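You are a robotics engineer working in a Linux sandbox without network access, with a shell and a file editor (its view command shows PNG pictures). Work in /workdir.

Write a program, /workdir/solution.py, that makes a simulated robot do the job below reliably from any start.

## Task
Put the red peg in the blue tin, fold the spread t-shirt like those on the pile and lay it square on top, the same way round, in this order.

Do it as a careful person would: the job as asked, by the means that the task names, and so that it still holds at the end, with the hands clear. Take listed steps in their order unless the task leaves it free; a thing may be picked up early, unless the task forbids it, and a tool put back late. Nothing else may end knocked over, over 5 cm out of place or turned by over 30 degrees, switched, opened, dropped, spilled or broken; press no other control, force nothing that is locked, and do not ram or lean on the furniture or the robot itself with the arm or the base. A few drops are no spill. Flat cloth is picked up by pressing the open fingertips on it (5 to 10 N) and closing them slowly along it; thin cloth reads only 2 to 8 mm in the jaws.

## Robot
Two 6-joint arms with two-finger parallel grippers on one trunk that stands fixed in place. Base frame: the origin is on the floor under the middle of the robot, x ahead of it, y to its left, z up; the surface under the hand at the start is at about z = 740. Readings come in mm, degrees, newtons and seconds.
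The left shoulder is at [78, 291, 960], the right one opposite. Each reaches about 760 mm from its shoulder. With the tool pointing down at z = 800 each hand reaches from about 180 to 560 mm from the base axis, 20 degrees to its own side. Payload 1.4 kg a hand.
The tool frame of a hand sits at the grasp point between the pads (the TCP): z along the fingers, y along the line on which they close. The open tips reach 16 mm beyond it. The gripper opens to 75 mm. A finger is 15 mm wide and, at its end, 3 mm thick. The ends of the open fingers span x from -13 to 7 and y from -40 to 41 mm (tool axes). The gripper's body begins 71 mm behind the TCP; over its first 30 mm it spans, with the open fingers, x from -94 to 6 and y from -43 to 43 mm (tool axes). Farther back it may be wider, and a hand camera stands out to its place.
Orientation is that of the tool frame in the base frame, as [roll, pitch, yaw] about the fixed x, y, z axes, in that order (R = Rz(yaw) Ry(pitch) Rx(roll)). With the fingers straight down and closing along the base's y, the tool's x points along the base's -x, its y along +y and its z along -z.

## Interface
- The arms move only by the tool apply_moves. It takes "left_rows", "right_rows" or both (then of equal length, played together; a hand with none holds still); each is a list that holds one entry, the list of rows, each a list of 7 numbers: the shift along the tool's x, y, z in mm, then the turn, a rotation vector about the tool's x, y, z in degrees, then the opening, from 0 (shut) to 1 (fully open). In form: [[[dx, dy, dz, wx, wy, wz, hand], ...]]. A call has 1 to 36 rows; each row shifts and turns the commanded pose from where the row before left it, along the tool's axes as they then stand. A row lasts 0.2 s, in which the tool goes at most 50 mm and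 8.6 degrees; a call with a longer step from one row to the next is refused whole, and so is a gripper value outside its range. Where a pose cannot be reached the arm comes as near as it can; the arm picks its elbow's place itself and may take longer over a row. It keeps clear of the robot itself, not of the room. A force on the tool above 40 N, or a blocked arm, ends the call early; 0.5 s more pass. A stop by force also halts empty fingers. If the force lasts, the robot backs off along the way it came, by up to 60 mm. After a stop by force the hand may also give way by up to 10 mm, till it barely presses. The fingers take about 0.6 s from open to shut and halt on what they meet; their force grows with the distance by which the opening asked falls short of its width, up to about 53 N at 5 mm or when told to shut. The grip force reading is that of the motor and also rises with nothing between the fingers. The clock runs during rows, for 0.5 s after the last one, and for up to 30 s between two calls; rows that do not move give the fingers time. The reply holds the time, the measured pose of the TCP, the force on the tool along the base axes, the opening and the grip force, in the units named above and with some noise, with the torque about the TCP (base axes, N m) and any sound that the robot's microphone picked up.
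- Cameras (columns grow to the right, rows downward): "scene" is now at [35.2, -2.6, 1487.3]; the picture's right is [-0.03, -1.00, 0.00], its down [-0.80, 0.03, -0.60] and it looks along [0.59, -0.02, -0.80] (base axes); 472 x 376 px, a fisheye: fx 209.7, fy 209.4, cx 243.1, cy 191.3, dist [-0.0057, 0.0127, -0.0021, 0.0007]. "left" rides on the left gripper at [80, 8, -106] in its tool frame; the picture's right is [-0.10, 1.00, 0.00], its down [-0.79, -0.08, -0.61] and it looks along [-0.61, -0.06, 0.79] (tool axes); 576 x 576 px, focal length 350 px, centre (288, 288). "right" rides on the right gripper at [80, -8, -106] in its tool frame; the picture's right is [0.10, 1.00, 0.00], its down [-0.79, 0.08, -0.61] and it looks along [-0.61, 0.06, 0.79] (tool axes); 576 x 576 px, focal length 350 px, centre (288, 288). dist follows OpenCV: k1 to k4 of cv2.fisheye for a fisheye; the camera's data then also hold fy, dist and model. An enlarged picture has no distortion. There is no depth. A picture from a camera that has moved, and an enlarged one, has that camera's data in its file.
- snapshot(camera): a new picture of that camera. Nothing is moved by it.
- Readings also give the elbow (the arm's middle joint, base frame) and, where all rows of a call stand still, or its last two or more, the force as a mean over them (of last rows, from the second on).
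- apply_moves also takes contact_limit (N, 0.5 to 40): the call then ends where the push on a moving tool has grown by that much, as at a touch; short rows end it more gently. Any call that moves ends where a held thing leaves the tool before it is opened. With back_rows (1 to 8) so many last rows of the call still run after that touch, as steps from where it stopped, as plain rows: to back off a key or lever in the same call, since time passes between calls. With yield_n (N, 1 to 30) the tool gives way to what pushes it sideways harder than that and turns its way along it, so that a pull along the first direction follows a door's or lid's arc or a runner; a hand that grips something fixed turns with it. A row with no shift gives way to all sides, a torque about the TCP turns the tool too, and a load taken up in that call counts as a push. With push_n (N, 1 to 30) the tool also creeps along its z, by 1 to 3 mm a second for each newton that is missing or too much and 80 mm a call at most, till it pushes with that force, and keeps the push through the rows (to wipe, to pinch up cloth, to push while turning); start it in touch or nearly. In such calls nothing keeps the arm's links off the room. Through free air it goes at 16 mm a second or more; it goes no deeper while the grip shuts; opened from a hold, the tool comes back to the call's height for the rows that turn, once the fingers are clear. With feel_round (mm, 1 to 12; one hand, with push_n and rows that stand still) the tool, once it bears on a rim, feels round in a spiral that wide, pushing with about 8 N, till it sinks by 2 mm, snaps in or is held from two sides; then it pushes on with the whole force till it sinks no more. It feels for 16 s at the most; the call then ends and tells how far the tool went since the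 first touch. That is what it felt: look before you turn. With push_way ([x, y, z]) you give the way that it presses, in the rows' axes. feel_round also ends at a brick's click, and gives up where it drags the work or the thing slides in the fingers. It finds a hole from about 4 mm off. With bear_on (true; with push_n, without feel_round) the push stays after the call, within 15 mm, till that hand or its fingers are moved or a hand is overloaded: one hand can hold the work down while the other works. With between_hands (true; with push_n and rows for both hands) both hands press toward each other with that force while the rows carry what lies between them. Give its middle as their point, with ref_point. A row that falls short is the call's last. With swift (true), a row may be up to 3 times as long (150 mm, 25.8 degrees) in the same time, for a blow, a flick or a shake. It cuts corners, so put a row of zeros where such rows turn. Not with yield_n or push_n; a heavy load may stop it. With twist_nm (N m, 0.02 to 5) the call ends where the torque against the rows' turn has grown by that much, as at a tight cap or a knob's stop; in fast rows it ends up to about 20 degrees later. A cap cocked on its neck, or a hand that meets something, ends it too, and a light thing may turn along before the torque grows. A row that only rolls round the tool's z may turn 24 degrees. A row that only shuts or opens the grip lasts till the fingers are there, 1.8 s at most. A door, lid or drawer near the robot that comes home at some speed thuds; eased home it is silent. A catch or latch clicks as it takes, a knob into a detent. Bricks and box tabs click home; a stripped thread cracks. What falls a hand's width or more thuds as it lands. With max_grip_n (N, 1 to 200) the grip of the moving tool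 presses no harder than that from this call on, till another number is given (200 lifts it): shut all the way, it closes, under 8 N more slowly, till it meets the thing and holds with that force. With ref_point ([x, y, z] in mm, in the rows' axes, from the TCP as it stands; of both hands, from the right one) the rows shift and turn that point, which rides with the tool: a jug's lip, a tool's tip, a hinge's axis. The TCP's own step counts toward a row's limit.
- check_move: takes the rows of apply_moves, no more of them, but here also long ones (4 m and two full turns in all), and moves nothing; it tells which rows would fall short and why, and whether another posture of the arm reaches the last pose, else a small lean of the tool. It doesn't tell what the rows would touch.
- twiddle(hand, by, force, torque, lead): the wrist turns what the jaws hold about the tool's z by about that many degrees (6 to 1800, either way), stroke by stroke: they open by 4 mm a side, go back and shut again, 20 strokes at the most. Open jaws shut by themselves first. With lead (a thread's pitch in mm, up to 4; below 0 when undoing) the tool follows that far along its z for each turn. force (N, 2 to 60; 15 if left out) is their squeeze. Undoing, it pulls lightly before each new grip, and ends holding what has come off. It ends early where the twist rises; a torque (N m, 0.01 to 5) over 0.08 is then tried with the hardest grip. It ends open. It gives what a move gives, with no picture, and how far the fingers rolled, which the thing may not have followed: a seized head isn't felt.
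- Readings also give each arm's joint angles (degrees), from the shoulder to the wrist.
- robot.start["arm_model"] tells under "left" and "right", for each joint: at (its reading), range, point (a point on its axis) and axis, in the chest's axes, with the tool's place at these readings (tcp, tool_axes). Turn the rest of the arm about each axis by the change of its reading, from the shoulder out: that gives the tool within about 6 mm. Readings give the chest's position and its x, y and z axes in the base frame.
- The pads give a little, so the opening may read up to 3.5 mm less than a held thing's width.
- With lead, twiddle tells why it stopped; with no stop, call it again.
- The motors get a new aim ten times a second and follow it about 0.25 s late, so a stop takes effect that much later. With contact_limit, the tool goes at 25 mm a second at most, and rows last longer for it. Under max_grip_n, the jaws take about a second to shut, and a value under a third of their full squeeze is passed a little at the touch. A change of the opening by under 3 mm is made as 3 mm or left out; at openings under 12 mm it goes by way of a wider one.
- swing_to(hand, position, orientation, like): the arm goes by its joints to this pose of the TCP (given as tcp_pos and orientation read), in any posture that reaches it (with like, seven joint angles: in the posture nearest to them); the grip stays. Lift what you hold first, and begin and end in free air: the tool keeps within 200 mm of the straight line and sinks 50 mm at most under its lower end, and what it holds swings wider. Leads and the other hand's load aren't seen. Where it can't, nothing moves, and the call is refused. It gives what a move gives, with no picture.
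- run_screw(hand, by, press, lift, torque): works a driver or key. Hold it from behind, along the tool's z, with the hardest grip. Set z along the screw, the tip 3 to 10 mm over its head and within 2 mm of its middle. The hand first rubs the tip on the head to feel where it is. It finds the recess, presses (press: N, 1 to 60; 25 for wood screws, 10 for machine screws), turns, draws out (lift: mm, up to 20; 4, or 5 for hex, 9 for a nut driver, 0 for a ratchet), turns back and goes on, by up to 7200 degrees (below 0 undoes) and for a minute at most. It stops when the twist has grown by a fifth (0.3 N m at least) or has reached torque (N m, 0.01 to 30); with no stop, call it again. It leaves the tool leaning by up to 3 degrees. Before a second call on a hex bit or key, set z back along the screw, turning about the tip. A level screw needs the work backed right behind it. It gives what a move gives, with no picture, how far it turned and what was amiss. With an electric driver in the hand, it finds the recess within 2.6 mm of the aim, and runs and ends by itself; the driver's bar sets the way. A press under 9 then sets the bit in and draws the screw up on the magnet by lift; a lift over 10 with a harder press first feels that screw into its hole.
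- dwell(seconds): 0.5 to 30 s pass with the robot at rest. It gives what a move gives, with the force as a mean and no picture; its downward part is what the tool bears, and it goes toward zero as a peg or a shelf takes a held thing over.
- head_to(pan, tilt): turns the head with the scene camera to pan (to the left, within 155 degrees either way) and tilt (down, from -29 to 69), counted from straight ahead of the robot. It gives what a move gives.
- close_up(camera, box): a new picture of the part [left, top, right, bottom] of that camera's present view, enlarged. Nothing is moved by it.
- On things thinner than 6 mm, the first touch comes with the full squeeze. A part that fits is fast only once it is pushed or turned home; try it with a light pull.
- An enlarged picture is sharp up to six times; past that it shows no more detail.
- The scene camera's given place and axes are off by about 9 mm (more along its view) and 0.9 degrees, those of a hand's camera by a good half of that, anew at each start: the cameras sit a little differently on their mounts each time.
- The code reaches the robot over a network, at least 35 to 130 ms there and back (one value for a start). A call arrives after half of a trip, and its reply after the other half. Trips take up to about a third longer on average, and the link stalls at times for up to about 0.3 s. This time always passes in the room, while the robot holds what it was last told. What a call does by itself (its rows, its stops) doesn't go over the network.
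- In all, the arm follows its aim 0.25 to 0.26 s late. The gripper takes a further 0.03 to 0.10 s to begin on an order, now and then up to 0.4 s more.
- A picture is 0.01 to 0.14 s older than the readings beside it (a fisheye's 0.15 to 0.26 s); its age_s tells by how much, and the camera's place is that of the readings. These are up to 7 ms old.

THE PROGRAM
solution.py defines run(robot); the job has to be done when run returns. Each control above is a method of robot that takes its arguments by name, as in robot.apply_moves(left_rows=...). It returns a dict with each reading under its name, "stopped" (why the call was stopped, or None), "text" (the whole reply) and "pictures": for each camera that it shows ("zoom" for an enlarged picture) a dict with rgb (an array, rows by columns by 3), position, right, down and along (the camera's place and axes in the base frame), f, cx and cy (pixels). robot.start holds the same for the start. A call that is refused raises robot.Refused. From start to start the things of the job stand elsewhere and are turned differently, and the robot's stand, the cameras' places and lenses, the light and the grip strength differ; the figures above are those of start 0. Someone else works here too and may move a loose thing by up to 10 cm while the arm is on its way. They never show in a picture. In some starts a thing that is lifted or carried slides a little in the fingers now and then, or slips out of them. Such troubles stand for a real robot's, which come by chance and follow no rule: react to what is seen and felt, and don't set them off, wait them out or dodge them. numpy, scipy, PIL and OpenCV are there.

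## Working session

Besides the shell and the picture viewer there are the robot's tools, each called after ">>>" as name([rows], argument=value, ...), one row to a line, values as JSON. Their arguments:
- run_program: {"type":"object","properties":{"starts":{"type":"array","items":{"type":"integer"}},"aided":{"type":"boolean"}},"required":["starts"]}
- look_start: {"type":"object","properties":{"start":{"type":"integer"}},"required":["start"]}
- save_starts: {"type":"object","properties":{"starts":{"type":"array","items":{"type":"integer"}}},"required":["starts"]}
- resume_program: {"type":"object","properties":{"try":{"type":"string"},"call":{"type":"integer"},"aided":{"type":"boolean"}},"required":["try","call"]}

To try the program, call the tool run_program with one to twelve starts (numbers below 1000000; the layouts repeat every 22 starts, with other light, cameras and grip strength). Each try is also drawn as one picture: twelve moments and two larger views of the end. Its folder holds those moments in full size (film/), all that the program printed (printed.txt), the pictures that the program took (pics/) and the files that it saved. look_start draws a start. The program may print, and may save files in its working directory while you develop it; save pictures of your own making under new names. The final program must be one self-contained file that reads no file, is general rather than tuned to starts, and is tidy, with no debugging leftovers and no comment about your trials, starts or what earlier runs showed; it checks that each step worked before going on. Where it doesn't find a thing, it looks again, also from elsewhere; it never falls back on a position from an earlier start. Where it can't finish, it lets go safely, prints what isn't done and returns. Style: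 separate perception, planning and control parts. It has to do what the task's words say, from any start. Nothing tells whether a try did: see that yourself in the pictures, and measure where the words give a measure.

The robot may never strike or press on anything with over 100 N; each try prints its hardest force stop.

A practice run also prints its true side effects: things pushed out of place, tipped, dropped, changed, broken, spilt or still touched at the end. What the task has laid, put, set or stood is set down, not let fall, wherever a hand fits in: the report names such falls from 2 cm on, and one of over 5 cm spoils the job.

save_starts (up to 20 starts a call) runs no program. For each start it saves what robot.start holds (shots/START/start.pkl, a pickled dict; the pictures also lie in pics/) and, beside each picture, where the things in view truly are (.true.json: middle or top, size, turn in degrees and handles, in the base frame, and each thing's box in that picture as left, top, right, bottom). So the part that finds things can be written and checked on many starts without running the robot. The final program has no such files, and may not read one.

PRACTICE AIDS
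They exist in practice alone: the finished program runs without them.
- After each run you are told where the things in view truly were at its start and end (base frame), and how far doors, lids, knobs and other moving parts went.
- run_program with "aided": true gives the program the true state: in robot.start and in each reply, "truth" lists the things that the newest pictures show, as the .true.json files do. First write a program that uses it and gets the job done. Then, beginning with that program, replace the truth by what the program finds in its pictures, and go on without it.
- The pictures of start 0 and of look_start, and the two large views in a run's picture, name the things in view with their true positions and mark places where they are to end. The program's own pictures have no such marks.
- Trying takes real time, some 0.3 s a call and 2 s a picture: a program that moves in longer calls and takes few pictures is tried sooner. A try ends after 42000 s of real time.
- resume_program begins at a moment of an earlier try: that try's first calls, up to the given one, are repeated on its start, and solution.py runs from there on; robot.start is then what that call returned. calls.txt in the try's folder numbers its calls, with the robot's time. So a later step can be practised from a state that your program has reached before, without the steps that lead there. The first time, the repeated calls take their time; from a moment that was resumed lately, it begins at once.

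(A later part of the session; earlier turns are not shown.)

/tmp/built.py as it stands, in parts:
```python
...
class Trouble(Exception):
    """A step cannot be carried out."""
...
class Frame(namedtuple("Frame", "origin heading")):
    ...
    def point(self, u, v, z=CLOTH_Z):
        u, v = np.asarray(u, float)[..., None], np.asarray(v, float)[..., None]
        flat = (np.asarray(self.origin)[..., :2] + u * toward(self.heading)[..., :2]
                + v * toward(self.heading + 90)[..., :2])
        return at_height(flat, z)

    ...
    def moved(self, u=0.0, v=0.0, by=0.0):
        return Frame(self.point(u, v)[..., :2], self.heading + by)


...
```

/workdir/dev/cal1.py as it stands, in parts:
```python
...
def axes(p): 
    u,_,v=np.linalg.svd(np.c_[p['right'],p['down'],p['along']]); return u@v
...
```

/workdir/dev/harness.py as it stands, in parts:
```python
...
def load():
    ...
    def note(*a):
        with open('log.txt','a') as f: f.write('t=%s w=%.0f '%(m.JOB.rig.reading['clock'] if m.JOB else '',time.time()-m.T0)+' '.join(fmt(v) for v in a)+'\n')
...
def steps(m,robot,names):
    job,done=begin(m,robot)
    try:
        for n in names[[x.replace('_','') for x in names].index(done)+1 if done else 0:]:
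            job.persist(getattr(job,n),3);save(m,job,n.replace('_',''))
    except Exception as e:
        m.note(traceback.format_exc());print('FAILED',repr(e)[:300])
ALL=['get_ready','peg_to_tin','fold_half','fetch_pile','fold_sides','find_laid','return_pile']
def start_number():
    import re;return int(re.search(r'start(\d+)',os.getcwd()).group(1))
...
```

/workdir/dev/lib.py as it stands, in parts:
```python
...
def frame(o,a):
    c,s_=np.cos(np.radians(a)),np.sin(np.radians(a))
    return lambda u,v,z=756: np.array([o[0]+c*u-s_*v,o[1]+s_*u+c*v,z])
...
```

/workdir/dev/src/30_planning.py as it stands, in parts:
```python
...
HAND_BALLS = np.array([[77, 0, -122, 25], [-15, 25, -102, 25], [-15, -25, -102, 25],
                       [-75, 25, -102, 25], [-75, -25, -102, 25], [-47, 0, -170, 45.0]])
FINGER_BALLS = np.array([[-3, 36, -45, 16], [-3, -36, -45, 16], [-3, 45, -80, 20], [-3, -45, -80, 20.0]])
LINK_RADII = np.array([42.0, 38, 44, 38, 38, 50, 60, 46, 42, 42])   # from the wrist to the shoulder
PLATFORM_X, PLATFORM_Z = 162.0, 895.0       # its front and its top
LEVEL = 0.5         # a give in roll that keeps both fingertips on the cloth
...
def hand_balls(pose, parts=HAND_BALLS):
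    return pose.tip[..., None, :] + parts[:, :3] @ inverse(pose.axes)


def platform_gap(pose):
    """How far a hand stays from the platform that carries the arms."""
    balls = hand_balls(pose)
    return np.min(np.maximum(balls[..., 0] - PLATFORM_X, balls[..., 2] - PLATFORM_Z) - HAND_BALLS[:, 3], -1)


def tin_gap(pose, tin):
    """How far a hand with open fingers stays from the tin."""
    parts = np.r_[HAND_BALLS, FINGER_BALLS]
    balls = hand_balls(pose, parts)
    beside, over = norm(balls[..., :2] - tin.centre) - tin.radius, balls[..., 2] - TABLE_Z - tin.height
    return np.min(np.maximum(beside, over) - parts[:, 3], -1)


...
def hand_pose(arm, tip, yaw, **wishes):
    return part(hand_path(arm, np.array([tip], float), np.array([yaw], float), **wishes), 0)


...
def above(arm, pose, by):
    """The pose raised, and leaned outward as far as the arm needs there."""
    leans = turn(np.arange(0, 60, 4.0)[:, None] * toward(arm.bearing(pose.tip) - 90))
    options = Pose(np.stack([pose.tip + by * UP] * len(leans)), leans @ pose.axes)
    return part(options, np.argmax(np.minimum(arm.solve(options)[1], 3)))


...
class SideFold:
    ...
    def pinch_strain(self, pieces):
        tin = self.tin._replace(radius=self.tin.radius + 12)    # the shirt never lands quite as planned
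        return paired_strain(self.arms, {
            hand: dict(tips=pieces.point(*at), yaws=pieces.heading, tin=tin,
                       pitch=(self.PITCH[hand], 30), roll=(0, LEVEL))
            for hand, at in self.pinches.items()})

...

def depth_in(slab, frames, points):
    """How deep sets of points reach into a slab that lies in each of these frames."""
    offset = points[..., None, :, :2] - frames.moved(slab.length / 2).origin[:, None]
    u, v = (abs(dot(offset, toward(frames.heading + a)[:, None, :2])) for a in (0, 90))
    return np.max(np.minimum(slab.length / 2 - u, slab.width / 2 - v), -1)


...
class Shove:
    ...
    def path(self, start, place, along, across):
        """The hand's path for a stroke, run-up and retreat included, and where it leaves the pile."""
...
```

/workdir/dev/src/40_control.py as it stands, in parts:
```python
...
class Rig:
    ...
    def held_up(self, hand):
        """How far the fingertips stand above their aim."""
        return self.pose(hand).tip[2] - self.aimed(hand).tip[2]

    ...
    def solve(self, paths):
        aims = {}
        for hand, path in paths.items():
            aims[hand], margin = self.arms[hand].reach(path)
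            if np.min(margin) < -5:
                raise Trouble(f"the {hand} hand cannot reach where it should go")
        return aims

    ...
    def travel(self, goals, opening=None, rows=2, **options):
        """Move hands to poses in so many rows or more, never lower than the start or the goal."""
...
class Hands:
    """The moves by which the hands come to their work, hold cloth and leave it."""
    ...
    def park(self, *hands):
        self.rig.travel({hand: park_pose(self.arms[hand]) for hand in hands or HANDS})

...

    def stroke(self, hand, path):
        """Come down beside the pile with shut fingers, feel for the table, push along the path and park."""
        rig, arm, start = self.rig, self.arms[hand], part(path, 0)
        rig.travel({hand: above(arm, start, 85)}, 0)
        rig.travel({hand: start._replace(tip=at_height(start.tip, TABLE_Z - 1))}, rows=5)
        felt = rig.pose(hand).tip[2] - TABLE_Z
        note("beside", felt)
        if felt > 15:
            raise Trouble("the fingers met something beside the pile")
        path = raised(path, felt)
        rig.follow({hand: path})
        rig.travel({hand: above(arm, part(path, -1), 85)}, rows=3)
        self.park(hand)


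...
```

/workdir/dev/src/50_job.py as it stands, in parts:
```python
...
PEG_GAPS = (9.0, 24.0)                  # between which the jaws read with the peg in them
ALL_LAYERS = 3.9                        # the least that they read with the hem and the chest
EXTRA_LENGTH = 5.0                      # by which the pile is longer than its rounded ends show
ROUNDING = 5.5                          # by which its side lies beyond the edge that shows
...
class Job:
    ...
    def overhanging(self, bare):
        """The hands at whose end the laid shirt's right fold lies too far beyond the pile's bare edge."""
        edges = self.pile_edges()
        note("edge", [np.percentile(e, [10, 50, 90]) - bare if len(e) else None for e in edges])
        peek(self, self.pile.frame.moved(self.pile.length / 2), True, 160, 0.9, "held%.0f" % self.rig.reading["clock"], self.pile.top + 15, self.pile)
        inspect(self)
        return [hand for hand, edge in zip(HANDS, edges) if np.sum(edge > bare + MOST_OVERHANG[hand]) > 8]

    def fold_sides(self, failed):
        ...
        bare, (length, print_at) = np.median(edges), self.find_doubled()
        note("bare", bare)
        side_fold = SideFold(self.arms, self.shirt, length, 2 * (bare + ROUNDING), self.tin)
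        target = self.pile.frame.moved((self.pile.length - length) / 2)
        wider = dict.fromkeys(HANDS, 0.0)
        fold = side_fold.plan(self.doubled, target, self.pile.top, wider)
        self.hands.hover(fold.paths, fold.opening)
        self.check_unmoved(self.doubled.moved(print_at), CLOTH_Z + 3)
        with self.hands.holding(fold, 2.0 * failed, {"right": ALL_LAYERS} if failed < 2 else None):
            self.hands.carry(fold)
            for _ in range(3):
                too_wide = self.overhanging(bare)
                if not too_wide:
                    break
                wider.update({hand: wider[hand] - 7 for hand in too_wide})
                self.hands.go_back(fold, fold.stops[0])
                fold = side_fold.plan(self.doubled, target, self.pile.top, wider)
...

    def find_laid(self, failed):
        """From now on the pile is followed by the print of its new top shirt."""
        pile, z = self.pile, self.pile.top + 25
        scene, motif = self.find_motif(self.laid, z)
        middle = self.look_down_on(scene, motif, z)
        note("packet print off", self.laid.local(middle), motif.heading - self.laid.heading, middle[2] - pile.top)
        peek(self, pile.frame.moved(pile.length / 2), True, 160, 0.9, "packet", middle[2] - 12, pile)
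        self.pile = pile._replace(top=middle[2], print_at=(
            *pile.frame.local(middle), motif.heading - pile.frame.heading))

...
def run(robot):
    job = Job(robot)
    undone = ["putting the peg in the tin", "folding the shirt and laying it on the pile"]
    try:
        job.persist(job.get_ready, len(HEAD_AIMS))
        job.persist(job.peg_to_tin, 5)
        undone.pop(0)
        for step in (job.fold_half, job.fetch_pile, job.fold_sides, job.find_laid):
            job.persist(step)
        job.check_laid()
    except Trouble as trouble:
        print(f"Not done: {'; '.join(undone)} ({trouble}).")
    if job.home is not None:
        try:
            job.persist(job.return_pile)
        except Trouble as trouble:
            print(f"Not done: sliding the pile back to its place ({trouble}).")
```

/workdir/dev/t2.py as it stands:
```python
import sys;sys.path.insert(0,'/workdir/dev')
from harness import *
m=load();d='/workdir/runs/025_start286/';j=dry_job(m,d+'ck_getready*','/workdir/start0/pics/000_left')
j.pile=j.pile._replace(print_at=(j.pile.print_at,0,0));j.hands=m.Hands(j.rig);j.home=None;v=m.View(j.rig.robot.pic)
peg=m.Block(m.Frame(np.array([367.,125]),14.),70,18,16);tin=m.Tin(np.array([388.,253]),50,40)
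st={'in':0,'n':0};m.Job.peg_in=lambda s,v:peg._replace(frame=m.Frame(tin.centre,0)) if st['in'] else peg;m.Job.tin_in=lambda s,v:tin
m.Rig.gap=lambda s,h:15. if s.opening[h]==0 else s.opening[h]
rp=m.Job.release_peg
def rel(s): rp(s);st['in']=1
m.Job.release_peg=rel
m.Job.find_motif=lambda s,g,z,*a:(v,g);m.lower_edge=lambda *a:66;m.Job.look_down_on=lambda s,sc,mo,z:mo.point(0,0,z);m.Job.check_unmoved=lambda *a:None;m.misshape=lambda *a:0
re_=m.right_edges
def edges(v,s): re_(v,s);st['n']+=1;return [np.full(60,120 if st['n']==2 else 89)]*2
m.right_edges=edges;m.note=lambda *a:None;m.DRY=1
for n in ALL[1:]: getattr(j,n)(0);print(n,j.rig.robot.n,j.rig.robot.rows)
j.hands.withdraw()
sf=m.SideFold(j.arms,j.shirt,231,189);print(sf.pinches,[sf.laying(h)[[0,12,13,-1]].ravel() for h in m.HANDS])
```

```bash
cd /workdir; python3 - <<'E'
p='/workdir/dev/src/30_planning.py';s=open(p).read()
def rep(a,b,n=1):
    global s
    assert s.count(a)==n,(a,s.count(a));s=s.replace(a,b)
rep('''FINGER_BALLS = np.array([[-3, 36, -45, 16], [-3, -36, -45, 16], [-3, 45, -80, 20], [-3, -45, -80, 20.0]])
''','''# The same for its lowest parts: the camera's underside and the open fingers.
LOW_BALLS = np.array([[77, 0, -122, 12], [-3, 36, -45, 16], [-3, -36, -45, 16],
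                      [-3, 45, -80, 20], [-3, -45, -80, 20.0]])
''')
rep('''    parts = np.r_[HAND_BALLS, FINGER_BALLS]
    balls = hand_balls(pose, parts)
''','''    balls = hand_balls(pose, LOW_BALLS)
''')
rep("np.maximum(beside, over) - parts[:, 3]","np.maximum(beside, over) - LOW_BALLS[:, 3]")
open(p,'w').write(s)
E
python3 dev/t7.py 312 320 322 323 324 331 341 345
```

```text
312 ([467.6 -25. ] -90.0) ([ 422.6 -275. ] -5.0) 4.9 => [467.6 -25. ] -90.0 [ 422.6 -250. ] -5.0 5.3 pitch 40 tipdist 73 gaps [15, 6] margins [11, 11, 8, 8] 7 
      1.2 [0.5] [1.] 0.8 [1.8] -17.2 -17.2 282.6 [510.  180.8]
320 ([446.6 -25. ] -90.0) ([ 456.6 -275. ] -5.0) 5.8 => [446.6 -50. ] -90.0 [ 436.6 -300. ] 5.0 5.7 pitch 35 tipdist 81 gaps [8, 9] margins [10, 9, 4, 9] 5 
      1.1 [0.6] [0.3] 1.4 [2.3] -38.7 -38.7 236.6 [498.2 171.2]
322 ([461.5 -25. ] -90.0) ([ 416.5 -275. ] -15.0) 4.5 => [461.5 -25. ] -90.0 [ 416.5 -275. ] -5.0 4.5 pitch 35 tipdist 55 gaps [-4, 9] margins [9, 12, 8, 7] 7 
      1.1 [0.5] [0.4] 0.5 [1.9] -36.5 -36.5 276.5 [558.  179.9]
323 ([474. -25.] -90.0) ([ 429. -275.] -5.0) 6.7 => [474. -25.] -90.0 [ 449. -275.] -5.0 10.1 pitch 40 tipdist 62 gaps [12, 7] margins [8, 10, 5, 6] 7 
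      1.1 [0.6] [5.4] 0.8 [2.2] -37.8 -37.8 289.0 [517.1 169.9]
324 ([459.5 -50. ] -90.0) ([ 424.5 -300. ] 5.0) 5.3 => [459.5 -25. ] -90.0 [ 424.5 -275. ] -5.0 5.0 pitch 35 tipdist 54 gaps [-2, 6] margins [8, 11, 6, 6] 6 
      1.1 [0.5] [0.3] 1.0 [2.1] -34.2 -34.2 224.5 [553.5 178.3]
331 ([460.2 -25. ] -90.0) ([ 425.2 -275. ] -15.0) 4.9 => [460.2 -50. ] -90.0 [ 425.2 -300. ] -15.0 5.0 pitch 35 tipdist 71 gaps [8, 9] margins [9, 11, 6, 9] 6 
      1.1 [0.6] [0.5] 0.8 [2.] -16.9 -16.9 225.2 [543.1 167.9]
341 ([467.7 -75. ] -90.0) ([ 442.7 -300. ] -5.0) 6.6 => [442.7 -75. ] -90.0 [ 442.7 -300. ] 5.0 7.8 pitch 35 tipdist 62 gaps [11, 5] margins [6, 11, 7, 9] 6 
      3.3 [0.7] [0.4] 1.0 [2.3] -16.4 -16.4 282.7 [507.8 129.1]
345 ([466.6 -25. ] -90.0) ([ 421.6 -275. ] -5.0) 5.1 => [441.6 -50. ] -90.0 [ 441.6 -300. ] -5.0 8.5 pitch 30 tipdist 71 gaps [13, 15] margins [9, 11, 7, 9] 6 
      4.3 [0.6] [0.4] 0.7 [2.4] -35.7 -35.7 281.6 [518.2 167.5]
```

```bash
cd /workdir; python3 - <<'E'
p='/workdir/dev/src/30_planning.py';s=open(p).read()
def rep(a,b,n=1):
    global s
    assert s.count(a)==n,(a,s.count(a));s=s.replace(a,b)
rep("self.tin.radius + 12)    # the shirt","self.tin.radius + 17)    # the shirt")
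rep('''def depth_in(slab, frames, points):''','''def plan_pats(arm, pile):
    """Poses in which the open fingertips press the folds of a shirt on this pile flat."""
    middle, side = pile.frame.moved(pile.length / 2), pile.width / 2 - 25
    tips = middle.point([-55, -55, 45, 45], side * np.array([-1, 1, 1, -1]), pile.top + 8)
    return [hand_pose(arm, tip, middle.heading + 90, pitch=(0, 15), roll=(0, LEVEL), floor=pile.top)
            for tip in tips]


def depth_in(slab, frames, points):''')
open(p,'w').write(s)

p='/workdir/dev/src/40_control.py';s=open(p).read()
rep('''    def stroke(self, hand, path):''','''    def pat(self, hand, poses, opening=FULL_OPENING):
        """Press lightly on one place after the other, straight down, and park."""
        for pose in poses:
            over = {hand: above(self.arms[hand], pose, 65)}
            self.rig.travel(over, opening)
            self.rig.travel({hand: pose}, rows=4)
            note("press", self.rig.reading["right_contact_force"][2], self.rig.held_up(hand))
            self.rig.travel(over, rows=3)
        self.park(hand)

    def stroke(self, hand, path):''')
open(p,'w').write(s)

p='/workdir/dev/src/50_job.py';s=open(p).read()
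rep('''ALL_LAYERS = 3.9                        # the least that they read with the hem and the chest
''','''ALL_LAYERS = {"left": 3.2, "right": 3.9}    # the least that they read with the hem and the chest
''')
rep('{"right": ALL_LAYERS} if failed < 2','ALL_LAYERS if failed < 2')
rep('''    def find_laid(self, failed):''','''    def smooth_laid(self, failed):
        self.hands.pat("right", plan_pats(self.arms["right"], self.pile))
        note("patted", self.overhanging(88))

    def find_laid(self, failed):''')
rep("job.fold_sides, job.find_laid)","job.fold_sides, job.smooth_laid, job.find_laid)")
open(p,'w').write(s)

p='/workdir/dev/harness.py';s=open(p).read()
rep("'fold_sides','find_laid'","'fold_sides','smooth_laid','find_laid'")
open(p,'w').write(s)
E
cat > solution.py <<'E'
import sys; sys.path.insert(0,'/workdir/dev')
from harness import *
def run(robot):
    m=load();n=start_number()
    if n%3==0:
        def plan_pats(arm,pile):
            F=pile.frame.moved(pile.length/2)
            return [m.hand_pose(arm,F.point(u,v,pile.top+8),F.heading,pitch=(25,30),roll=(0,15),floor=pile.top) for u,v in ((-80,-70),(-80,65),(-10,68),(60,65),(60,-70),(-10,-70))]
        m.plan_pats=plan_pats;pat=m.Hands.pat;m.Hands.pat=lambda s,h,p:pat(s,h,p,0)
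    if n%4==1:      # practise the second attempt at the side pinch
        check=m.Hands.check_grip;once=[]
        def check_grip(s,least=None):
            if least and not once: once.append(1);raise m.Trouble('rehearsed')
            check(s,least)
        m.Hands.check_grip=check_grip
    steps(m,robot,ALL)
E
sed -i 's/sf=m.SideFold(j.arms,j.shirt,231,189)/sf=m.SideFold(j.arms,j.shirt,231,189,tin)/' dev/t2.py; python3 dev/t2.py 2>&1 | tail; cat > dev/t9.py <<'E'
import sys;sys.path.insert(0,'/workdir/dev')
from harness import *
m=load()
for d in sorted(glob.glob('/workdir/runs/027_*')):
    j=pickle.load(open(glob.glob(d+'/ck_foldsides*')[0],'rb'));arm=j.arms['right']
    P=m.plan_pats(arm,j.pile)
    print(d[-3:],round(j.pile.frame.heading),[(round(np.degrees(np.arccos(-p.axes[2,2]))),round(float(arm.solve(p)[1])),round(float(arm.solve(m.above(arm,p,65))[1])),round(m.platform_gap(p))) for p in P])
E
python3 dev/t9.py
```

```text
peg_to_tin 24 51
fold_half 36 182
fetch_pile 51 312
fold_sides 80 540
smooth_laid 94 628
find_laid 94 628
return_pile 109 772
{'left': (20.0, 98.5), 'right': (168.62519270370996, 100.5)} [array([ 94.6, 375.1, -85.5, 195. , -85.5, 177. ,  81.5,  18. ]), array([ 81.6, 357.9, -91.5, 184.8, -91.5, 166.8,  64.3,  18. ])]
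330 -15 [(0, 45, 39, 119), (0, 47, 34, 156), (0, 36, 24, 252), (0, 45, 32, 216)]
331 -14 [(0, 43, 38, 155), (0, 45, 32, 188), (0, 32, 20, 286), (0, 39, 28, 252)]
333 -27 [(0, 39, 39, 71), (0, 48, 35, 132), (0, 39, 27, 222), (0, 49, 35, 160)]
335 -3 [(0, 37, 37, 165), (0, 47, 34, 172), (0, 34, 22, 272), (0, 35, 28, 265)]
336 -17 [(0, 44, 39, 109), (0, 48, 34, 147), (0, 37, 25, 242), (0, 46, 33, 204)]
337 -14 [(0, 47, 39, 126), (0, 47, 34, 157), (0, 36, 24, 254), (0, 44, 32, 223)]
339 -17 [(0, 43, 39, 106), (0, 48, 35, 145), (0, 38, 26, 241), (0, 47, 34, 202)]
341 -3 [(0, 28, 28, 185), (0, 48, 35, 192), (0, 33, 22, 292), (0, 28, 25, 285)]
343 -4 [(0, 34, 34, 178), (0, 46, 33, 187), (0, 32, 20, 287), (0, 32, 25, 278)]
345 -2 [(0, 30, 30, 163), (0, 48, 34, 169), (0, 35, 23, 269), (0, 30, 27, 263)]
350 -13 [(0, 48, 37, 156), (0, 43, 31, 187), (0, 30, 18, 284), (0, 40, 27, 253)]
351 -12 [(0, 39, 39, 117), (0, 50, 36, 147), (0, 39, 27, 245), (0, 36, 32, 215)]
```

>>> run_program(starts=[375,354,356,357,360,363,364,366,367,368,369,365], aided=true)

```text
start 375: the program ran to its end; ended at 375 s after 240 calls; force stops 0; side effects: none; picture: runs/028_start375/film.png
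truly, at the start (base frame, mm): red peg middle [498.0, 79.0, 748.0], turned -12.0 degrees; blue tin inside top [555.0, 174.0, 744.0], turned -8.0 degrees; yellow t-shirt middle [501.0, -189.0, 742.0], its own corners (two of the hem, then the upper outer ends) [[253.0, -48.0, 742.0], [288.0, -379.0, 742.0], [642.0, -428.0, 743.0], [589.0, 74.0, 743.0]], the middle of its top edge [703.0, -168.0, 742.0], 100% lying open; blue tin middle [555.0, 174.0, 763.0], turned -98.0 degrees
truly, at the end (base frame, mm): red peg middle [553.0, 174.0, 752.0], turned -18.0 degrees; blue tin inside top [555.0, 174.0, 744.0], turned -8.0 degrees; yellow t-shirt middle [457.0, -554.0, 794.0], its own corners (two of the hem, then the upper outer ends) [[546.0, -494.0, 783.0], [541.0, -533.0, 783.0], [447.0, -528.0, 782.0], [491.0, -585.0, 801.0]], the middle of its top edge [564.0, -533.0, 784.0], 27% lying open; folded yellow t-shirt middle [471.0, -558.0, 771.0], turned -71.0 degrees; blue tin middle [555.0, 174.0, 763.0], turned -98.0 degrees; folded yellow t-shirt middle [482.0, -553.0, 750.0], turned -73.0 degrees; medium clay pot middle [360.0, 710.0, 1141.0], turned 0.0 degrees

start 354: the program ran to its end; ended at 385 s after 239 calls; force stops 0; side effects: none; picture: runs/028_start354/film.png
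truly, at the start (base frame, mm): red peg middle [343.0, 83.0, 748.0], turned -46.0 degrees; yellow t-shirt middle [501.0, -139.0, 742.0], its own corners (two of the hem, then the upper outer ends) [[253.0, 2.0, 742.0], [288.0, -329.0, 742.0], [642.0, -378.0, 743.0], [589.0, 124.0, 743.0]], the middle of its top edge [703.0, -118.0, 742.0], 100% lying open; blue tin middle [581.0, 235.0, 763.0], turned -71.0 degrees
truly, at the end (base frame, mm): red peg middle [578.0, 233.0, 752.0], turned -7.0 degrees; blue tin inside top [581.0, 235.0, 744.0], turned 19.0 degrees; yellow t-shirt middle [447.0, -492.0, 794.0], its own corners (two of the hem, then the upper outer ends) [[552.0, -503.0, 783.0], [516.0, -510.0, 783.0], [469.0, -465.0, 783.0], [455.0, -535.0, 800.0]], the middle of its top edge [551.0, -542.0, 783.0], 28% lying open; folded yellow t-shirt middle [460.0, -494.0, 771.0], turned -110.0 degrees; folded yellow t-shirt middle [467.0, -499.0, 750.0], turned -112.0 degrees; blue tin middle [581.0, 235.0, 763.0], turned -71.0 degrees

start 356: the program ran to its end; ended at 365 s after 234 calls; force stops 0; side effects: none; picture: runs/028_start356/film.png
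truly, at the start (base frame, mm): red peg middle [450.0, 71.0, 748.0], turned -23.0 degrees; blue tin inside top [514.0, 177.0, 744.0], turned -10.0 degrees; yellow t-shirt middle [551.0, -189.0, 742.0], its own corners (two of the hem, then the upper outer ends) [[303.0, -48.0, 742.0], [338.0, -379.0, 742.0], [692.0, -428.0, 743.0], [639.0, 74.0, 743.0]], the middle of its top edge [753.0, -168.0, 742.0], 100% lying open; blue tin middle [514.0, 177.0, 763.0], turned -100.0 degrees
truly, at the end (base frame, mm): red peg middle [515.0, 174.0, 752.0], turned -17.0 degrees; blue tin inside top [514.0, 177.0, 744.0], turned -10.0 degrees; yellow t-shirt middle [460.0, -553.0, 796.0], its own corners (two of the hem, then the upper outer ends) [[550.0, -547.0, 783.0], [537.0, -564.0, 783.0], [488.0, -545.0, 782.0], [482.0, -596.0, 800.0]], the middle of its top edge [570.0, -570.0, 784.0], 27% lying open; blue tin middle [514.0, 177.0, 763.0], turned -100.0 degrees; folded yellow t-shirt middle [473.0, -554.0, 771.0], turned -96.0 degrees; folded yellow t-shirt middle [483.0, -562.0, 750.0], turned -97.0 degrees; medium clay pot middle [410.0, 710.0, 1141.0], turned 0.0 degrees

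start 357: the program ran to its end; ended at 211 s after 149 calls; force stops 0; side effects: none; picture: runs/028_start357/film.png
truly, at the start (base frame, mm): red peg middle [451.0, 90.0, 748.0], turned -19.0 degrees; yellow t-shirt middle [501.0, -189.0, 742.0], its own corners (two of the hem, then the upper outer ends) [[253.0, -48.0, 742.0], [288.0, -379.0, 742.0], [642.0, -428.0, 743.0], [589.0, 74.0, 743.0]], the middle of its top edge [703.0, -168.0, 742.0], 100% lying open; blue tin middle [450.0, 221.0, 763.0], turned -65.0 degrees
truly, at the end (base frame, mm): red peg middle [453.0, 223.0, 752.0], turned -12.0 degrees; blue tin inside top [450.0, 221.0, 744.0], turned 25.0 degrees; yellow t-shirt middle [441.0, 9.0, 747.0], its own corners (two of the hem, then the upper outer ends) [[601.0, -95.0, 742.0], [309.0, -38.0, 741.0], [262.0, 15.0, 741.0], [628.0, -7.0, 741.0]], the middle of its top edge [432.0, -106.0, 744.0], 53% lying open; blue tin middle [450.0, 221.0, 763.0], turned -65.0 degrees; folded yellow t-shirt middle [462.0, -558.0, 771.0], turned -102.0 degrees; folded yellow t-shirt middle [470.0, -571.0, 750.0], turned -105.0 degrees; medium clay pot middle [360.0, 710.0, 1141.0], turned 0.0 degrees
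FAILED Trouble("a shirt's print is not to be seen")

start 360: the program ran to its end; ended at 388 s after 242 calls; force stops 0; side effects: none; picture: runs/028_start360/film.png
truly, at the start (base frame, mm): red peg middle [457.0, 43.0, 748.0], turned -9.0 degrees; yellow t-shirt middle [551.0, -189.0, 742.0], its own corners (two of the hem, then the upper outer ends) [[303.0, -48.0, 742.0], [338.0, -379.0, 742.0], [692.0, -428.0, 743.0], [639.0, 74.0, 743.0]], the middle of its top edge [753.0, -168.0, 742.0], 100% lying open; blue tin middle [542.0, 226.0, 763.0], turned -111.0 degrees; folded yellow t-shirt middle [476.0, -541.0, 771.0], turned -113.0 degrees; folded yellow t-shirt middle [481.0, -547.0, 750.0], turned -116.0 degrees
truly, at the end (base frame, mm): red peg middle [544.0, 223.0, 752.0], turned -7.0 degrees; blue tin inside top [542.0, 226.0, 744.0], turned -21.0 degrees; yellow t-shirt middle [482.0, -535.0, 794.0], its own corners (two of the hem, then the upper outer ends) [[599.0, -523.0, 783.0], [553.0, -584.0, 783.0], [502.0, -532.0, 782.0], [502.0, -571.0, 792.0]], the middle of its top edge [579.0, -581.0, 781.0], 28% lying open; blue tin middle [542.0, 226.0, 763.0], turned -111.0 degrees; folded yellow t-shirt middle [477.0, -534.0, 771.0], turned -115.0 degrees; folded yellow t-shirt middle [484.0, -535.0, 750.0], turned -116.0 degrees; medium clay pot middle [410.0, 710.0, 1141.0], turned 0.0 degrees

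start 363: the program ran to its end; ended at 392 s after 247 calls; force stops 0; side effects: none; picture: runs/028_start363/film.png
truly, at the start (base frame, mm): red peg middle [443.0, -4.0, 748.0], turned 4.0 degrees; blue tin inside top [513.0, 126.0, 744.0], turned -59.0 degrees; yellow t-shirt middle [551.0, -239.0, 742.0], its own corners (two of the hem, then the upper outer ends) [[303.0, -98.0, 742.0], [338.0, -429.0, 742.0], [692.0, -478.0, 743.0], [639.0, 24.0, 743.0]], the middle of its top edge [753.0, -218.0, 742.0], 100% lying open; blue tin middle [513.0, 126.0, 763.0], turned -149.0 degrees; folded yellow t-shirt middle [469.0, -583.0, 771.0], turned -112.0 degrees
truly, at the end (base frame, mm): red peg middle [511.0, 123.0, 752.0], turned -17.0 degrees; blue tin inside top [513.0, 126.0, 744.0], turned -59.0 degrees; yellow t-shirt middle [455.0, -583.0, 795.0], its own corners (two of the hem, then the upper outer ends) [[558.0, -587.0, 783.0], [514.0, -608.0, 783.0], [495.0, -579.0, 782.0], [472.0, -630.0, 802.0]], the middle of its top edge [559.0, -632.0, 783.0], 28% lying open; medium clay pot middle [410.0, 660.0, 1141.0], turned 0.0 degrees; blue tin middle [513.0, 126.0, 763.0], turned -149.0 degrees; folded yellow t-shirt middle [467.0, -586.0, 771.0], turned -112.0 degrees; folded yellow t-shirt middle [474.0, -590.0, 750.0], turned -113.0 degrees

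start 364: the program ran to its end; ended at 442 s after 276 calls; force stops 0; side effects: none; picture: runs/028_start364/film.png
truly, at the start (base frame, mm): red peg middle [360.0, 55.0, 748.0], turned -1.0 degrees; blue tin inside top [499.0, 167.0, 744.0], turned 11.0 degrees; yellow t-shirt middle [501.0, -189.0, 742.0], its own corners (two of the hem, then the upper outer ends) [[253.0, -48.0, 742.0], [288.0, -379.0, 742.0], [642.0, -428.0, 743.0], [589.0, 74.0, 743.0]], the middle of its top edge [703.0, -168.0, 742.0], 100% lying open; blue tin middle [499.0, 167.0, 763.0], turned -79.0 degrees; folded yellow t-shirt middle [494.0, -565.0, 771.0], turned -113.0 degrees
truly, at the end (base frame, mm): red peg middle [496.0, 166.0, 752.0], turned -16.0 degrees; blue tin inside top [499.0, 167.0, 744.0], turned 11.0 degrees; yellow t-shirt middle [495.0, -567.0, 794.0], its own corners (two of the hem, then the upper outer ends) [[589.0, -580.0, 783.0], [574.0, -601.0, 783.0], [537.0, -532.0, 783.0], [508.0, -614.0, 799.0]], the middle of its top edge [598.0, -616.0, 783.0], 28% lying open; blue tin middle [499.0, 167.0, 763.0], turned -79.0 degrees; folded yellow t-shirt middle [495.0, -572.0, 771.0], turned -113.0 degrees; medium clay pot middle [360.0, 710.0, 1141.0], turned 0.0 degrees; folded yellow t-shirt middle [502.0, -573.0, 750.0], turned -115.0 degrees

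start 366: the program ran to its end; ended at 370 s after 241 calls; force stops 0; side effects: none; picture: runs/028_start366/film.png
truly, at the start (base frame, mm): red peg middle [369.0, 2.0, 748.0], turned 13.0 degrees; blue tin inside top [546.0, 196.0, 744.0], turned 10.0 degrees; yellow t-shirt middle [551.0, -189.0, 742.0], its own corners (two of the hem, then the upper outer ends) [[303.0, -48.0, 742.0], [338.0, -379.0, 742.0], [692.0, -428.0, 743.0], [639.0, 74.0, 743.0]], the middle of its top edge [753.0, -168.0, 742.0], 100% lying open; blue tin middle [546.0, 196.0, 763.0], turned -80.0 degrees
truly, at the end (base frame, mm): red peg middle [550.0, 193.0, 752.0], turned -14.0 degrees; blue tin inside top [546.0, 196.0, 744.0], turned 10.0 degrees; yellow t-shirt middle [446.0, -539.0, 793.0], its own corners (two of the hem, then the upper outer ends) [[536.0, -474.0, 783.0], [518.0, -534.0, 783.0], [452.0, -507.0, 783.0], [465.0, -563.0, 793.0]], the middle of its top edge [561.0, -515.0, 781.0], 29% lying open; folded yellow t-shirt middle [448.0, -540.0, 771.0], turned -81.0 degrees; folded yellow t-shirt middle [460.0, -535.0, 750.0], turned -82.0 degrees; blue tin middle [546.0, 196.0, 763.0], turned -80.0 degrees; medium clay pot middle [410.0, 710.0, 1141.0], turned 0.0 degrees

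start 367: the program ran to its end; ended at 403 s after 249 calls; force stops 0; side effects: none; picture: runs/028_start367/film.png
truly, at the start (base frame, mm): red peg middle [462.0, 66.0, 748.0], turned -31.0 degrees; blue tin inside top [515.0, 171.0, 744.0], turned -1.0 degrees; yellow t-shirt middle [551.0, -189.0, 742.0], its own corners (two of the hem, then the upper outer ends) [[303.0, -48.0, 742.0], [338.0, -379.0, 742.0], [692.0, -428.0, 743.0], [639.0, 74.0, 743.0]], the middle of its top edge [753.0, -168.0, 742.0], 100% lying open; blue tin middle [515.0, 171.0, 763.0], turned -91.0 degrees
truly, at the end (base frame, mm): red peg middle [508.0, 171.0, 752.0], turned -15.0 degrees; blue tin inside top [515.0, 171.0, 744.0], turned -1.0 degrees; yellow t-shirt middle [486.0, -582.0, 792.0], its own corners (two of the hem, then the upper outer ends) [[591.0, -556.0, 783.0], [560.0, -607.0, 783.0], [501.0, -553.0, 783.0], [514.0, -620.0, 792.0]], the middle of its top edge [602.0, -593.0, 783.0], 29% lying open; blue tin middle [515.0, 171.0, 763.0], turned -91.0 degrees; folded yellow t-shirt middle [492.0, -584.0, 771.0], turned -93.0 degrees; folded yellow t-shirt middle [503.0, -589.0, 750.0], turned -95.0 degrees; medium clay pot middle [410.0, 710.0, 1141.0], turned 0.0 degrees

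start 368: the program ran to its end; ended at 396 s after 245 calls; force stops 0; side effects: none; picture: runs/028_start368/film.png
truly, at the start (base frame, mm): red peg middle [341.0, 29.0, 748.0], turned -34.0 degrees; blue tin inside top [567.0, 178.0, 744.0], turned 15.0 degrees; yellow t-shirt middle [501.0, -189.0, 742.0], its own corners (two of the hem, then the upper outer ends) [[253.0, -48.0, 742.0], [288.0, -379.0, 742.0], [642.0, -428.0, 743.0], [589.0, 74.0, 743.0]], the middle of its top edge [703.0, -168.0, 742.0], 100% lying open; blue tin middle [567.0, 178.0, 763.0], turned -75.0 degrees
truly, at the end (base frame, mm): red peg middle [560.0, 177.0, 752.0], turned -11.0 degrees; blue tin inside top [567.0, 178.0, 744.0], turned 15.0 degrees; yellow t-shirt middle [515.0, -580.0, 792.0], its own corners (two of the hem, then the upper outer ends) [[590.0, -503.0, 783.0], [585.0, -560.0, 783.0], [506.0, -543.0, 783.0], [562.0, -599.0, 791.0]], the middle of its top edge [620.0, -526.0, 783.0], 29% lying open; blue tin middle [567.0, 178.0, 763.0], turned -75.0 degrees; medium clay pot middle [360.0, 710.0, 1141.0], turned 0.0 degrees; folded yellow t-shirt middle [529.0, -573.0, 771.0], turned -59.0 degrees; folded yellow t-shirt middle [537.0, -576.0, 750.0], turned -59.0 degrees

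start 369: the program ran to its end; ended at 416 s after 268 calls; force stops 0; side effects: shirt pile was pushed out of place; picture: runs/028_start369/film.png
truly, at the start (base frame, mm): red peg middle [473.0, -33.0, 748.0], turned -41.0 degrees; blue tin inside top [501.0, 151.0, 744.0], turned -16.0 degrees; yellow t-shirt middle [551.0, -239.0, 742.0], its own corners (two of the hem, then the upper outer ends) [[303.0, -98.0, 742.0], [338.0, -429.0, 742.0], [692.0, -478.0, 743.0], [639.0, 24.0, 743.0]], the middle of its top edge [753.0, -218.0, 742.0], 100% lying open; blue tin middle [501.0, 151.0, 763.0], turned -106.0 degrees
truly, at the end (base frame, mm): red peg middle [498.0, 154.0, 752.0], turned -21.0 degrees; blue tin inside top [501.0, 151.0, 744.0], turned -16.0 degrees; yellow t-shirt middle [488.0, -401.0, 794.0], its own corners (two of the hem, then the upper outer ends) [[553.0, -317.0, 783.0], [583.0, -386.0, 786.0], [537.0, -356.0, 783.0], [510.0, -394.0, 800.0]], the middle of its top edge [595.0, -401.0, 789.0], 27% lying open; blue tin middle [501.0, 151.0, 763.0], turned -106.0 degrees; medium clay pot middle [410.0, 660.0, 1141.0], turned 0.0 degrees; folded yellow t-shirt middle [476.0, -403.0, 771.0], turned -82.0 degrees; folded yellow t-shirt middle [488.0, -401.0, 750.0], turned -83.0 degrees; large clay pot middle [-22.0, 660.0, 870.0], turned 0.0 degrees
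FAILED Trouble("a shirt's print is not to be seen")

start 365: the program ran to its end; ended at 6 s after 7 calls; force stops 0; side effects: none; picture: runs/028_start365/film.png
truly, at the start (base frame, mm): red peg middle [329.0, 74.0, 748.0], turned 1.0 degrees; blue tin inside top [595.0, 268.0, 744.0], turned -19.0 degrees; yellow t-shirt middle [501.0, -139.0, 742.0], its own corners (two of the hem, then the upper outer ends) [[253.0, 2.0, 742.0], [288.0, -329.0, 742.0], [642.0, -378.0, 743.0], [589.0, 124.0, 743.0]], the middle of its top edge [703.0, -118.0, 742.0], 100% lying open; blue tin middle [595.0, 268.0, 763.0], turned -109.0 degrees
truly, at the end (base frame, mm): red peg middle [329.0, 74.0, 748.0], turned 1.0 degrees; blue tin inside top [595.0, 268.0, 744.0], turned -19.0 degrees; yellow t-shirt middle [501.0, -139.0, 742.0], its own corners (two of the hem, then the upper outer ends) [[253.0, 2.0, 742.0], [288.0, -329.0, 742.0], [642.0, -378.0, 743.0], [589.0, 124.0, 743.0]], the middle of its top edge [703.0, -118.0, 742.0], 100% lying open; folded yellow t-shirt middle [438.0, -518.0, 771.0], turned -104.0 degrees; folded yellow t-shirt middle [446.0, -529.0, 750.0], turned -107.0 degrees; blue tin middle [595.0, 268.0, 763.0], turned -109.0 degrees
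FAILED IndexError('index 0 is out of bounds for axis 0 with size 0')
```

```bash
cd /workdir; tail -25 runs/028_start365/log.txt | cut -c1-220; echo; sed -n '/pegtotin/,$p' runs/028_start357/log.txt | grep -v '^  ' | cut -c1-220;  echo; sed -n '/fetchpile/,$p' runs/028_start369/log.txt | grep -v '^  ' | cut -c1-220
```

```text
t=5.2 w=8 Traceback (most recent call last):
  File "/workdir/dev/harness.py", line 98, in steps
    job.persist(getattr(job,n),3);save(m,job,n.replace('_',''))
    ~~~~~~~~~~~^^^^^^^^^^^^^^^^^^
  File "prog", line 1528, in persist
    return step(failed)
  File "prog", line 1549, in get_ready
    shots = {hand: self.survey(hand) for hand in HANDS}
                   ~~~~~~~~~~~^^^^^^
  File "prog", line 1564, in survey
    for pose in survey_poses(self.arms[hand], self.shirt, self.spread, shots[0]):
                ~~~~~~~~~~~~^^^^^^^^^^^^^^^^^^^^^^^^^^^^^^^^^^^^^^^^^^^^^^^^^^^^
  File "prog", line 835, in survey_poses
    return [part(poses, good[i]) for i in sorted(chosen, key=lambda i: joints[i, 5])]
                                          ~~~~~~^^^^^^^^^^^^^^^^^^^^^^^^^^^^^^^^^^^^
  File "prog", line 835, in <lambda>
    return [part(poses, good[i]) for i in sorted(chosen, key=lambda i: joints[i, 5])]
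                                                                       ~~~~~~^^^^^^
IndexError: index 0 is out of bounds for axis 0 with size 0


t=146.4 w=142 checkpoint pegtotin
t=146.4 w=142 motif [0. 0.] 0.00 0.98
t=146.4 w=143 misshape 1.04
t=146.4 w=144 motif [0. 0.] 0.00 0.89
t=146.4 w=151 parts 1.16 [0.6] [0.4] 0.86 [1.9] -37.7 -37.7 232.0 [438.9 227.9]
t=146.4 w=151 places ([442.   0.] -90.0) ([ 432. -250.] -5.0) 4.9 (186 276)
t=166.5 w=166 motif [0. 0.] 0.00 0.97
t=167.8 w=175 pressed {l:([-3.3  1.3 10.3] 10.5) r:([ 3.   0.5 11.5] 10.4)}
t=175.6 w=370 pinched {l:([-0.  -0.3  0.6] 2.10) r:([ 0.6  0.8 -2. ] 3.3)}
t=182.2 w=447 carried {l:([-4.7  3.8 -9.9] 2.10) r:([ 3.2  2.3 -0.2] 3.3)}
t=183.7 w=460 carried {l:([-5.3 -2.5  4.3] 2.10) r:([4.5 0.7 0.1] 3.3)}
t=186.6 w=492 carried {l:([-4.5 -3.3  0.4] 2.10) r:([ 5.2 -5.6  4.1] 3.3)}
t=189.2 w=520 STOP {l:([586.3 134.1 812.3] (3.4 -1.40 -1.00)) r:([285.2 115.5 801.3] (0.70 0.20 -2.00))}
t=189.2 w=520 TROUBLE fold_half a move ended early: right hand out of reach, approached as far as the arm can: row 3 (row 3: the arm would meet the other arm; short by 11.0 mm and 0.0 degrees)
t=203.2 w=531 motif [38.9 52.9] 43.0 0.29
t=203.2 w=531 motif [-65.3  43.2] 31.0 0.30
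t=203.2 w=531 TROUBLE fold_half a shirt's print is not to be seen
t=207.1 w=535 motif [38.9 52.9] 43.0 0.29
t=207.1 w=536 motif [-65.3  43.1] 31.0 0.30
t=207.1 w=536 TROUBLE fold_half a shirt's print is not to be seen
t=210.8 w=538 Traceback (most recent call last):
prog.Trouble: a shirt's print is not to be seen


t=259.9 w=501 checkpoint fetchpile
t=259.9 w=502 motif [1. 0.] 0.00 0.92
t=259.9 w=503 TRUE neck (36 150) NR FR FL NL ((196 162) (202 360) (-119 370) (-130 183)) own ((196 162) (-130 183) (-149 241) (207 252)) 763 0.52
t=259.9 w=504 motif [10. -0.] 0.50 0.94
t=259.9 w=504 doubled ([464.3  71.1] -87.0) 232.2 (70.0 70.0)
t=259.9 w=504 bare 90.0
t=271.3 w=519 motif [0. 0.] -0.50 0.94
t=273.0 w=529 pressed {l:([ 4.9 -5.2 15.5] 6.8) r:([ 8.9  7.3 18.1] 5.9)}
t=276.1 w=574 pinched {l:([ 3.9 -7.4  5.9] 6.6) r:([-4.4  4.1  1.9] 6.3)}
t=280.0 w=630 TROUBLE fold_sides rehearsed
t=294.2 w=642 motif [-1. -0.] -0.50 0.92
t=294.2 w=643 TRUE neck (54 151) NR FR FL NL ((171 166) (227 319) (-132 349) (-145 225)) own ((159 166) (-111 189) (-157 252) (208 253)) 772 0.50
t=294.2 w=643 motif [ 9.7 25.2] -3.0 0.94
t=294.2 w=643 doubled ([493.2  76.8] -90.0) 237.2 (72.0 75.0)
t=294.2 w=643 bare 89.0
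t=308.0 w=663 motif [-0. -1.] 0.00 0.94
t=309.7 w=678 pressed {l:([10.6 -5.  21.2] 5.0) r:([ 4.9  3.9 21.9] 6.1)}
t=313.0 w=721 pinched {l:([-4.4 -4.2 -6.9] 7.9) r:([-0.9  5.1  1.4] 5.3)}
t=322.8 w=851 carried {l:([  5.3   6.6 -10.7] 4.6) r:([-11.8   2.2  -2. ] 5.0)}
t=324.0 w=867 carried {l:([10.7  0.8  0.2] 4.6) r:([-10.7   3.   -6.1] 5.0)}
t=325.4 w=887 carried {l:([11.2  0.6 -6.6] 4.6) r:([-8.7 -1.5 -0.5] 5.0)}
t=327.4 w=919 carried {l:([  9.6   0.9 -20. ] 4.6) r:([-10.4   1.7   0.7] 5.0)}
t=329.8 w=965 carried {l:([ 7.7 -2.  16.9] 4.6) r:([-10.6  -0.4   3.2] 5.0)}
t=331.1 w=993 carried {l:([10.1 -6.1 11.9] 4.6) r:([-10.4  -5.8   5.5] 5.0)}
t=331.1 w=997 edge ([-2.  5. 15.] [26. 29. 30.])
t=331.1 w=1005 TRUE neck (111 -15) NR FR FL NL ((-101 -61) (122 -101) (111 37) (-113 76)) own ((77 68) (105 1) (61 43) (28 1)) 838 0.26
t=347.9 w=1379 edge ([-2.  0. 11.] [22. 25. 26.])
t=347.9 w=1380 TRUE neck (118 -13) NR FR FL NL ((-101 -47) (122 -103) (108 68) (-93 86)) own ((89 74) (109 2) (67 38) (35 4)) 822 0.27
t=347.9 w=1380 released ()
t=349.5 w=1381 checkpoint foldsides
t=353.4 w=1395 press 5.4 0.77
t=357.7 w=1433 press 12.7 4.3
t=361.6 w=1461 press 9.4 7.8
t=365.7 w=1488 press 7.7 9.3
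t=370.0 w=1519 press 7.9 8.4
t=374.3 w=1552 press 9.8 7.6
t=378.4 w=1570 edge ([-1.  1. 13.] [23. 26. 27.])
t=378.4 w=1571 TRUE neck (118 -15) NR FR FL NL ((-98 -56) (120 -105) (94 89) (-92 93)) own ((88 74) (108 1) (66 38) (35 3)) 820 0.28
t=378.4 w=1571 patted ()
t=379.9 w=1572 checkpoint smoothlaid
t=379.9 w=1573 motif [ 28.9 -35.1] 7.0 0.66
t=387.1 w=1578 print [ 442.2 -337.9  798.5] [ 435.2 -332.6  809.9] 0.81 -5.0
t=387.1 w=1578 packet print off [ 22.4 -29.3] 7.0 36.4
t=388.4 w=1579 checkpoint findlaid
t=388.4 w=1580 motif [ 1. -0.] 0.00 0.64
t=394.1 w=1584 beside 2.76
t=403.0 w=1619 motif [ 7.7 12.9] 4.0 0.57
t=403.0 w=1619 motif [ 7.7 12.9] 3.5 0.59
t=403.0 w=1619 TROUBLE return_pile a shirt's print is not to be seen
t=407.3 w=1623 motif [  0.1 -49.3] 4.0 0.57
t=407.3 w=1623 motif [  0.1 -49.2] 4.0 0.59
t=407.3 w=1623 TROUBLE return_pile a shirt's print is not to be seen
t=411.4 w=1626 motif [  0.1 -49.3] 4.0 0.57
t=411.4 w=1627 motif [  0.1 -49.2] 4.0 0.59
t=411.4 w=1627 TROUBLE return_pile a shirt's print is not to be seen
t=415.6 w=1630 Traceback (most recent call last):
prog.Trouble: a shirt's print is not to be seen
```

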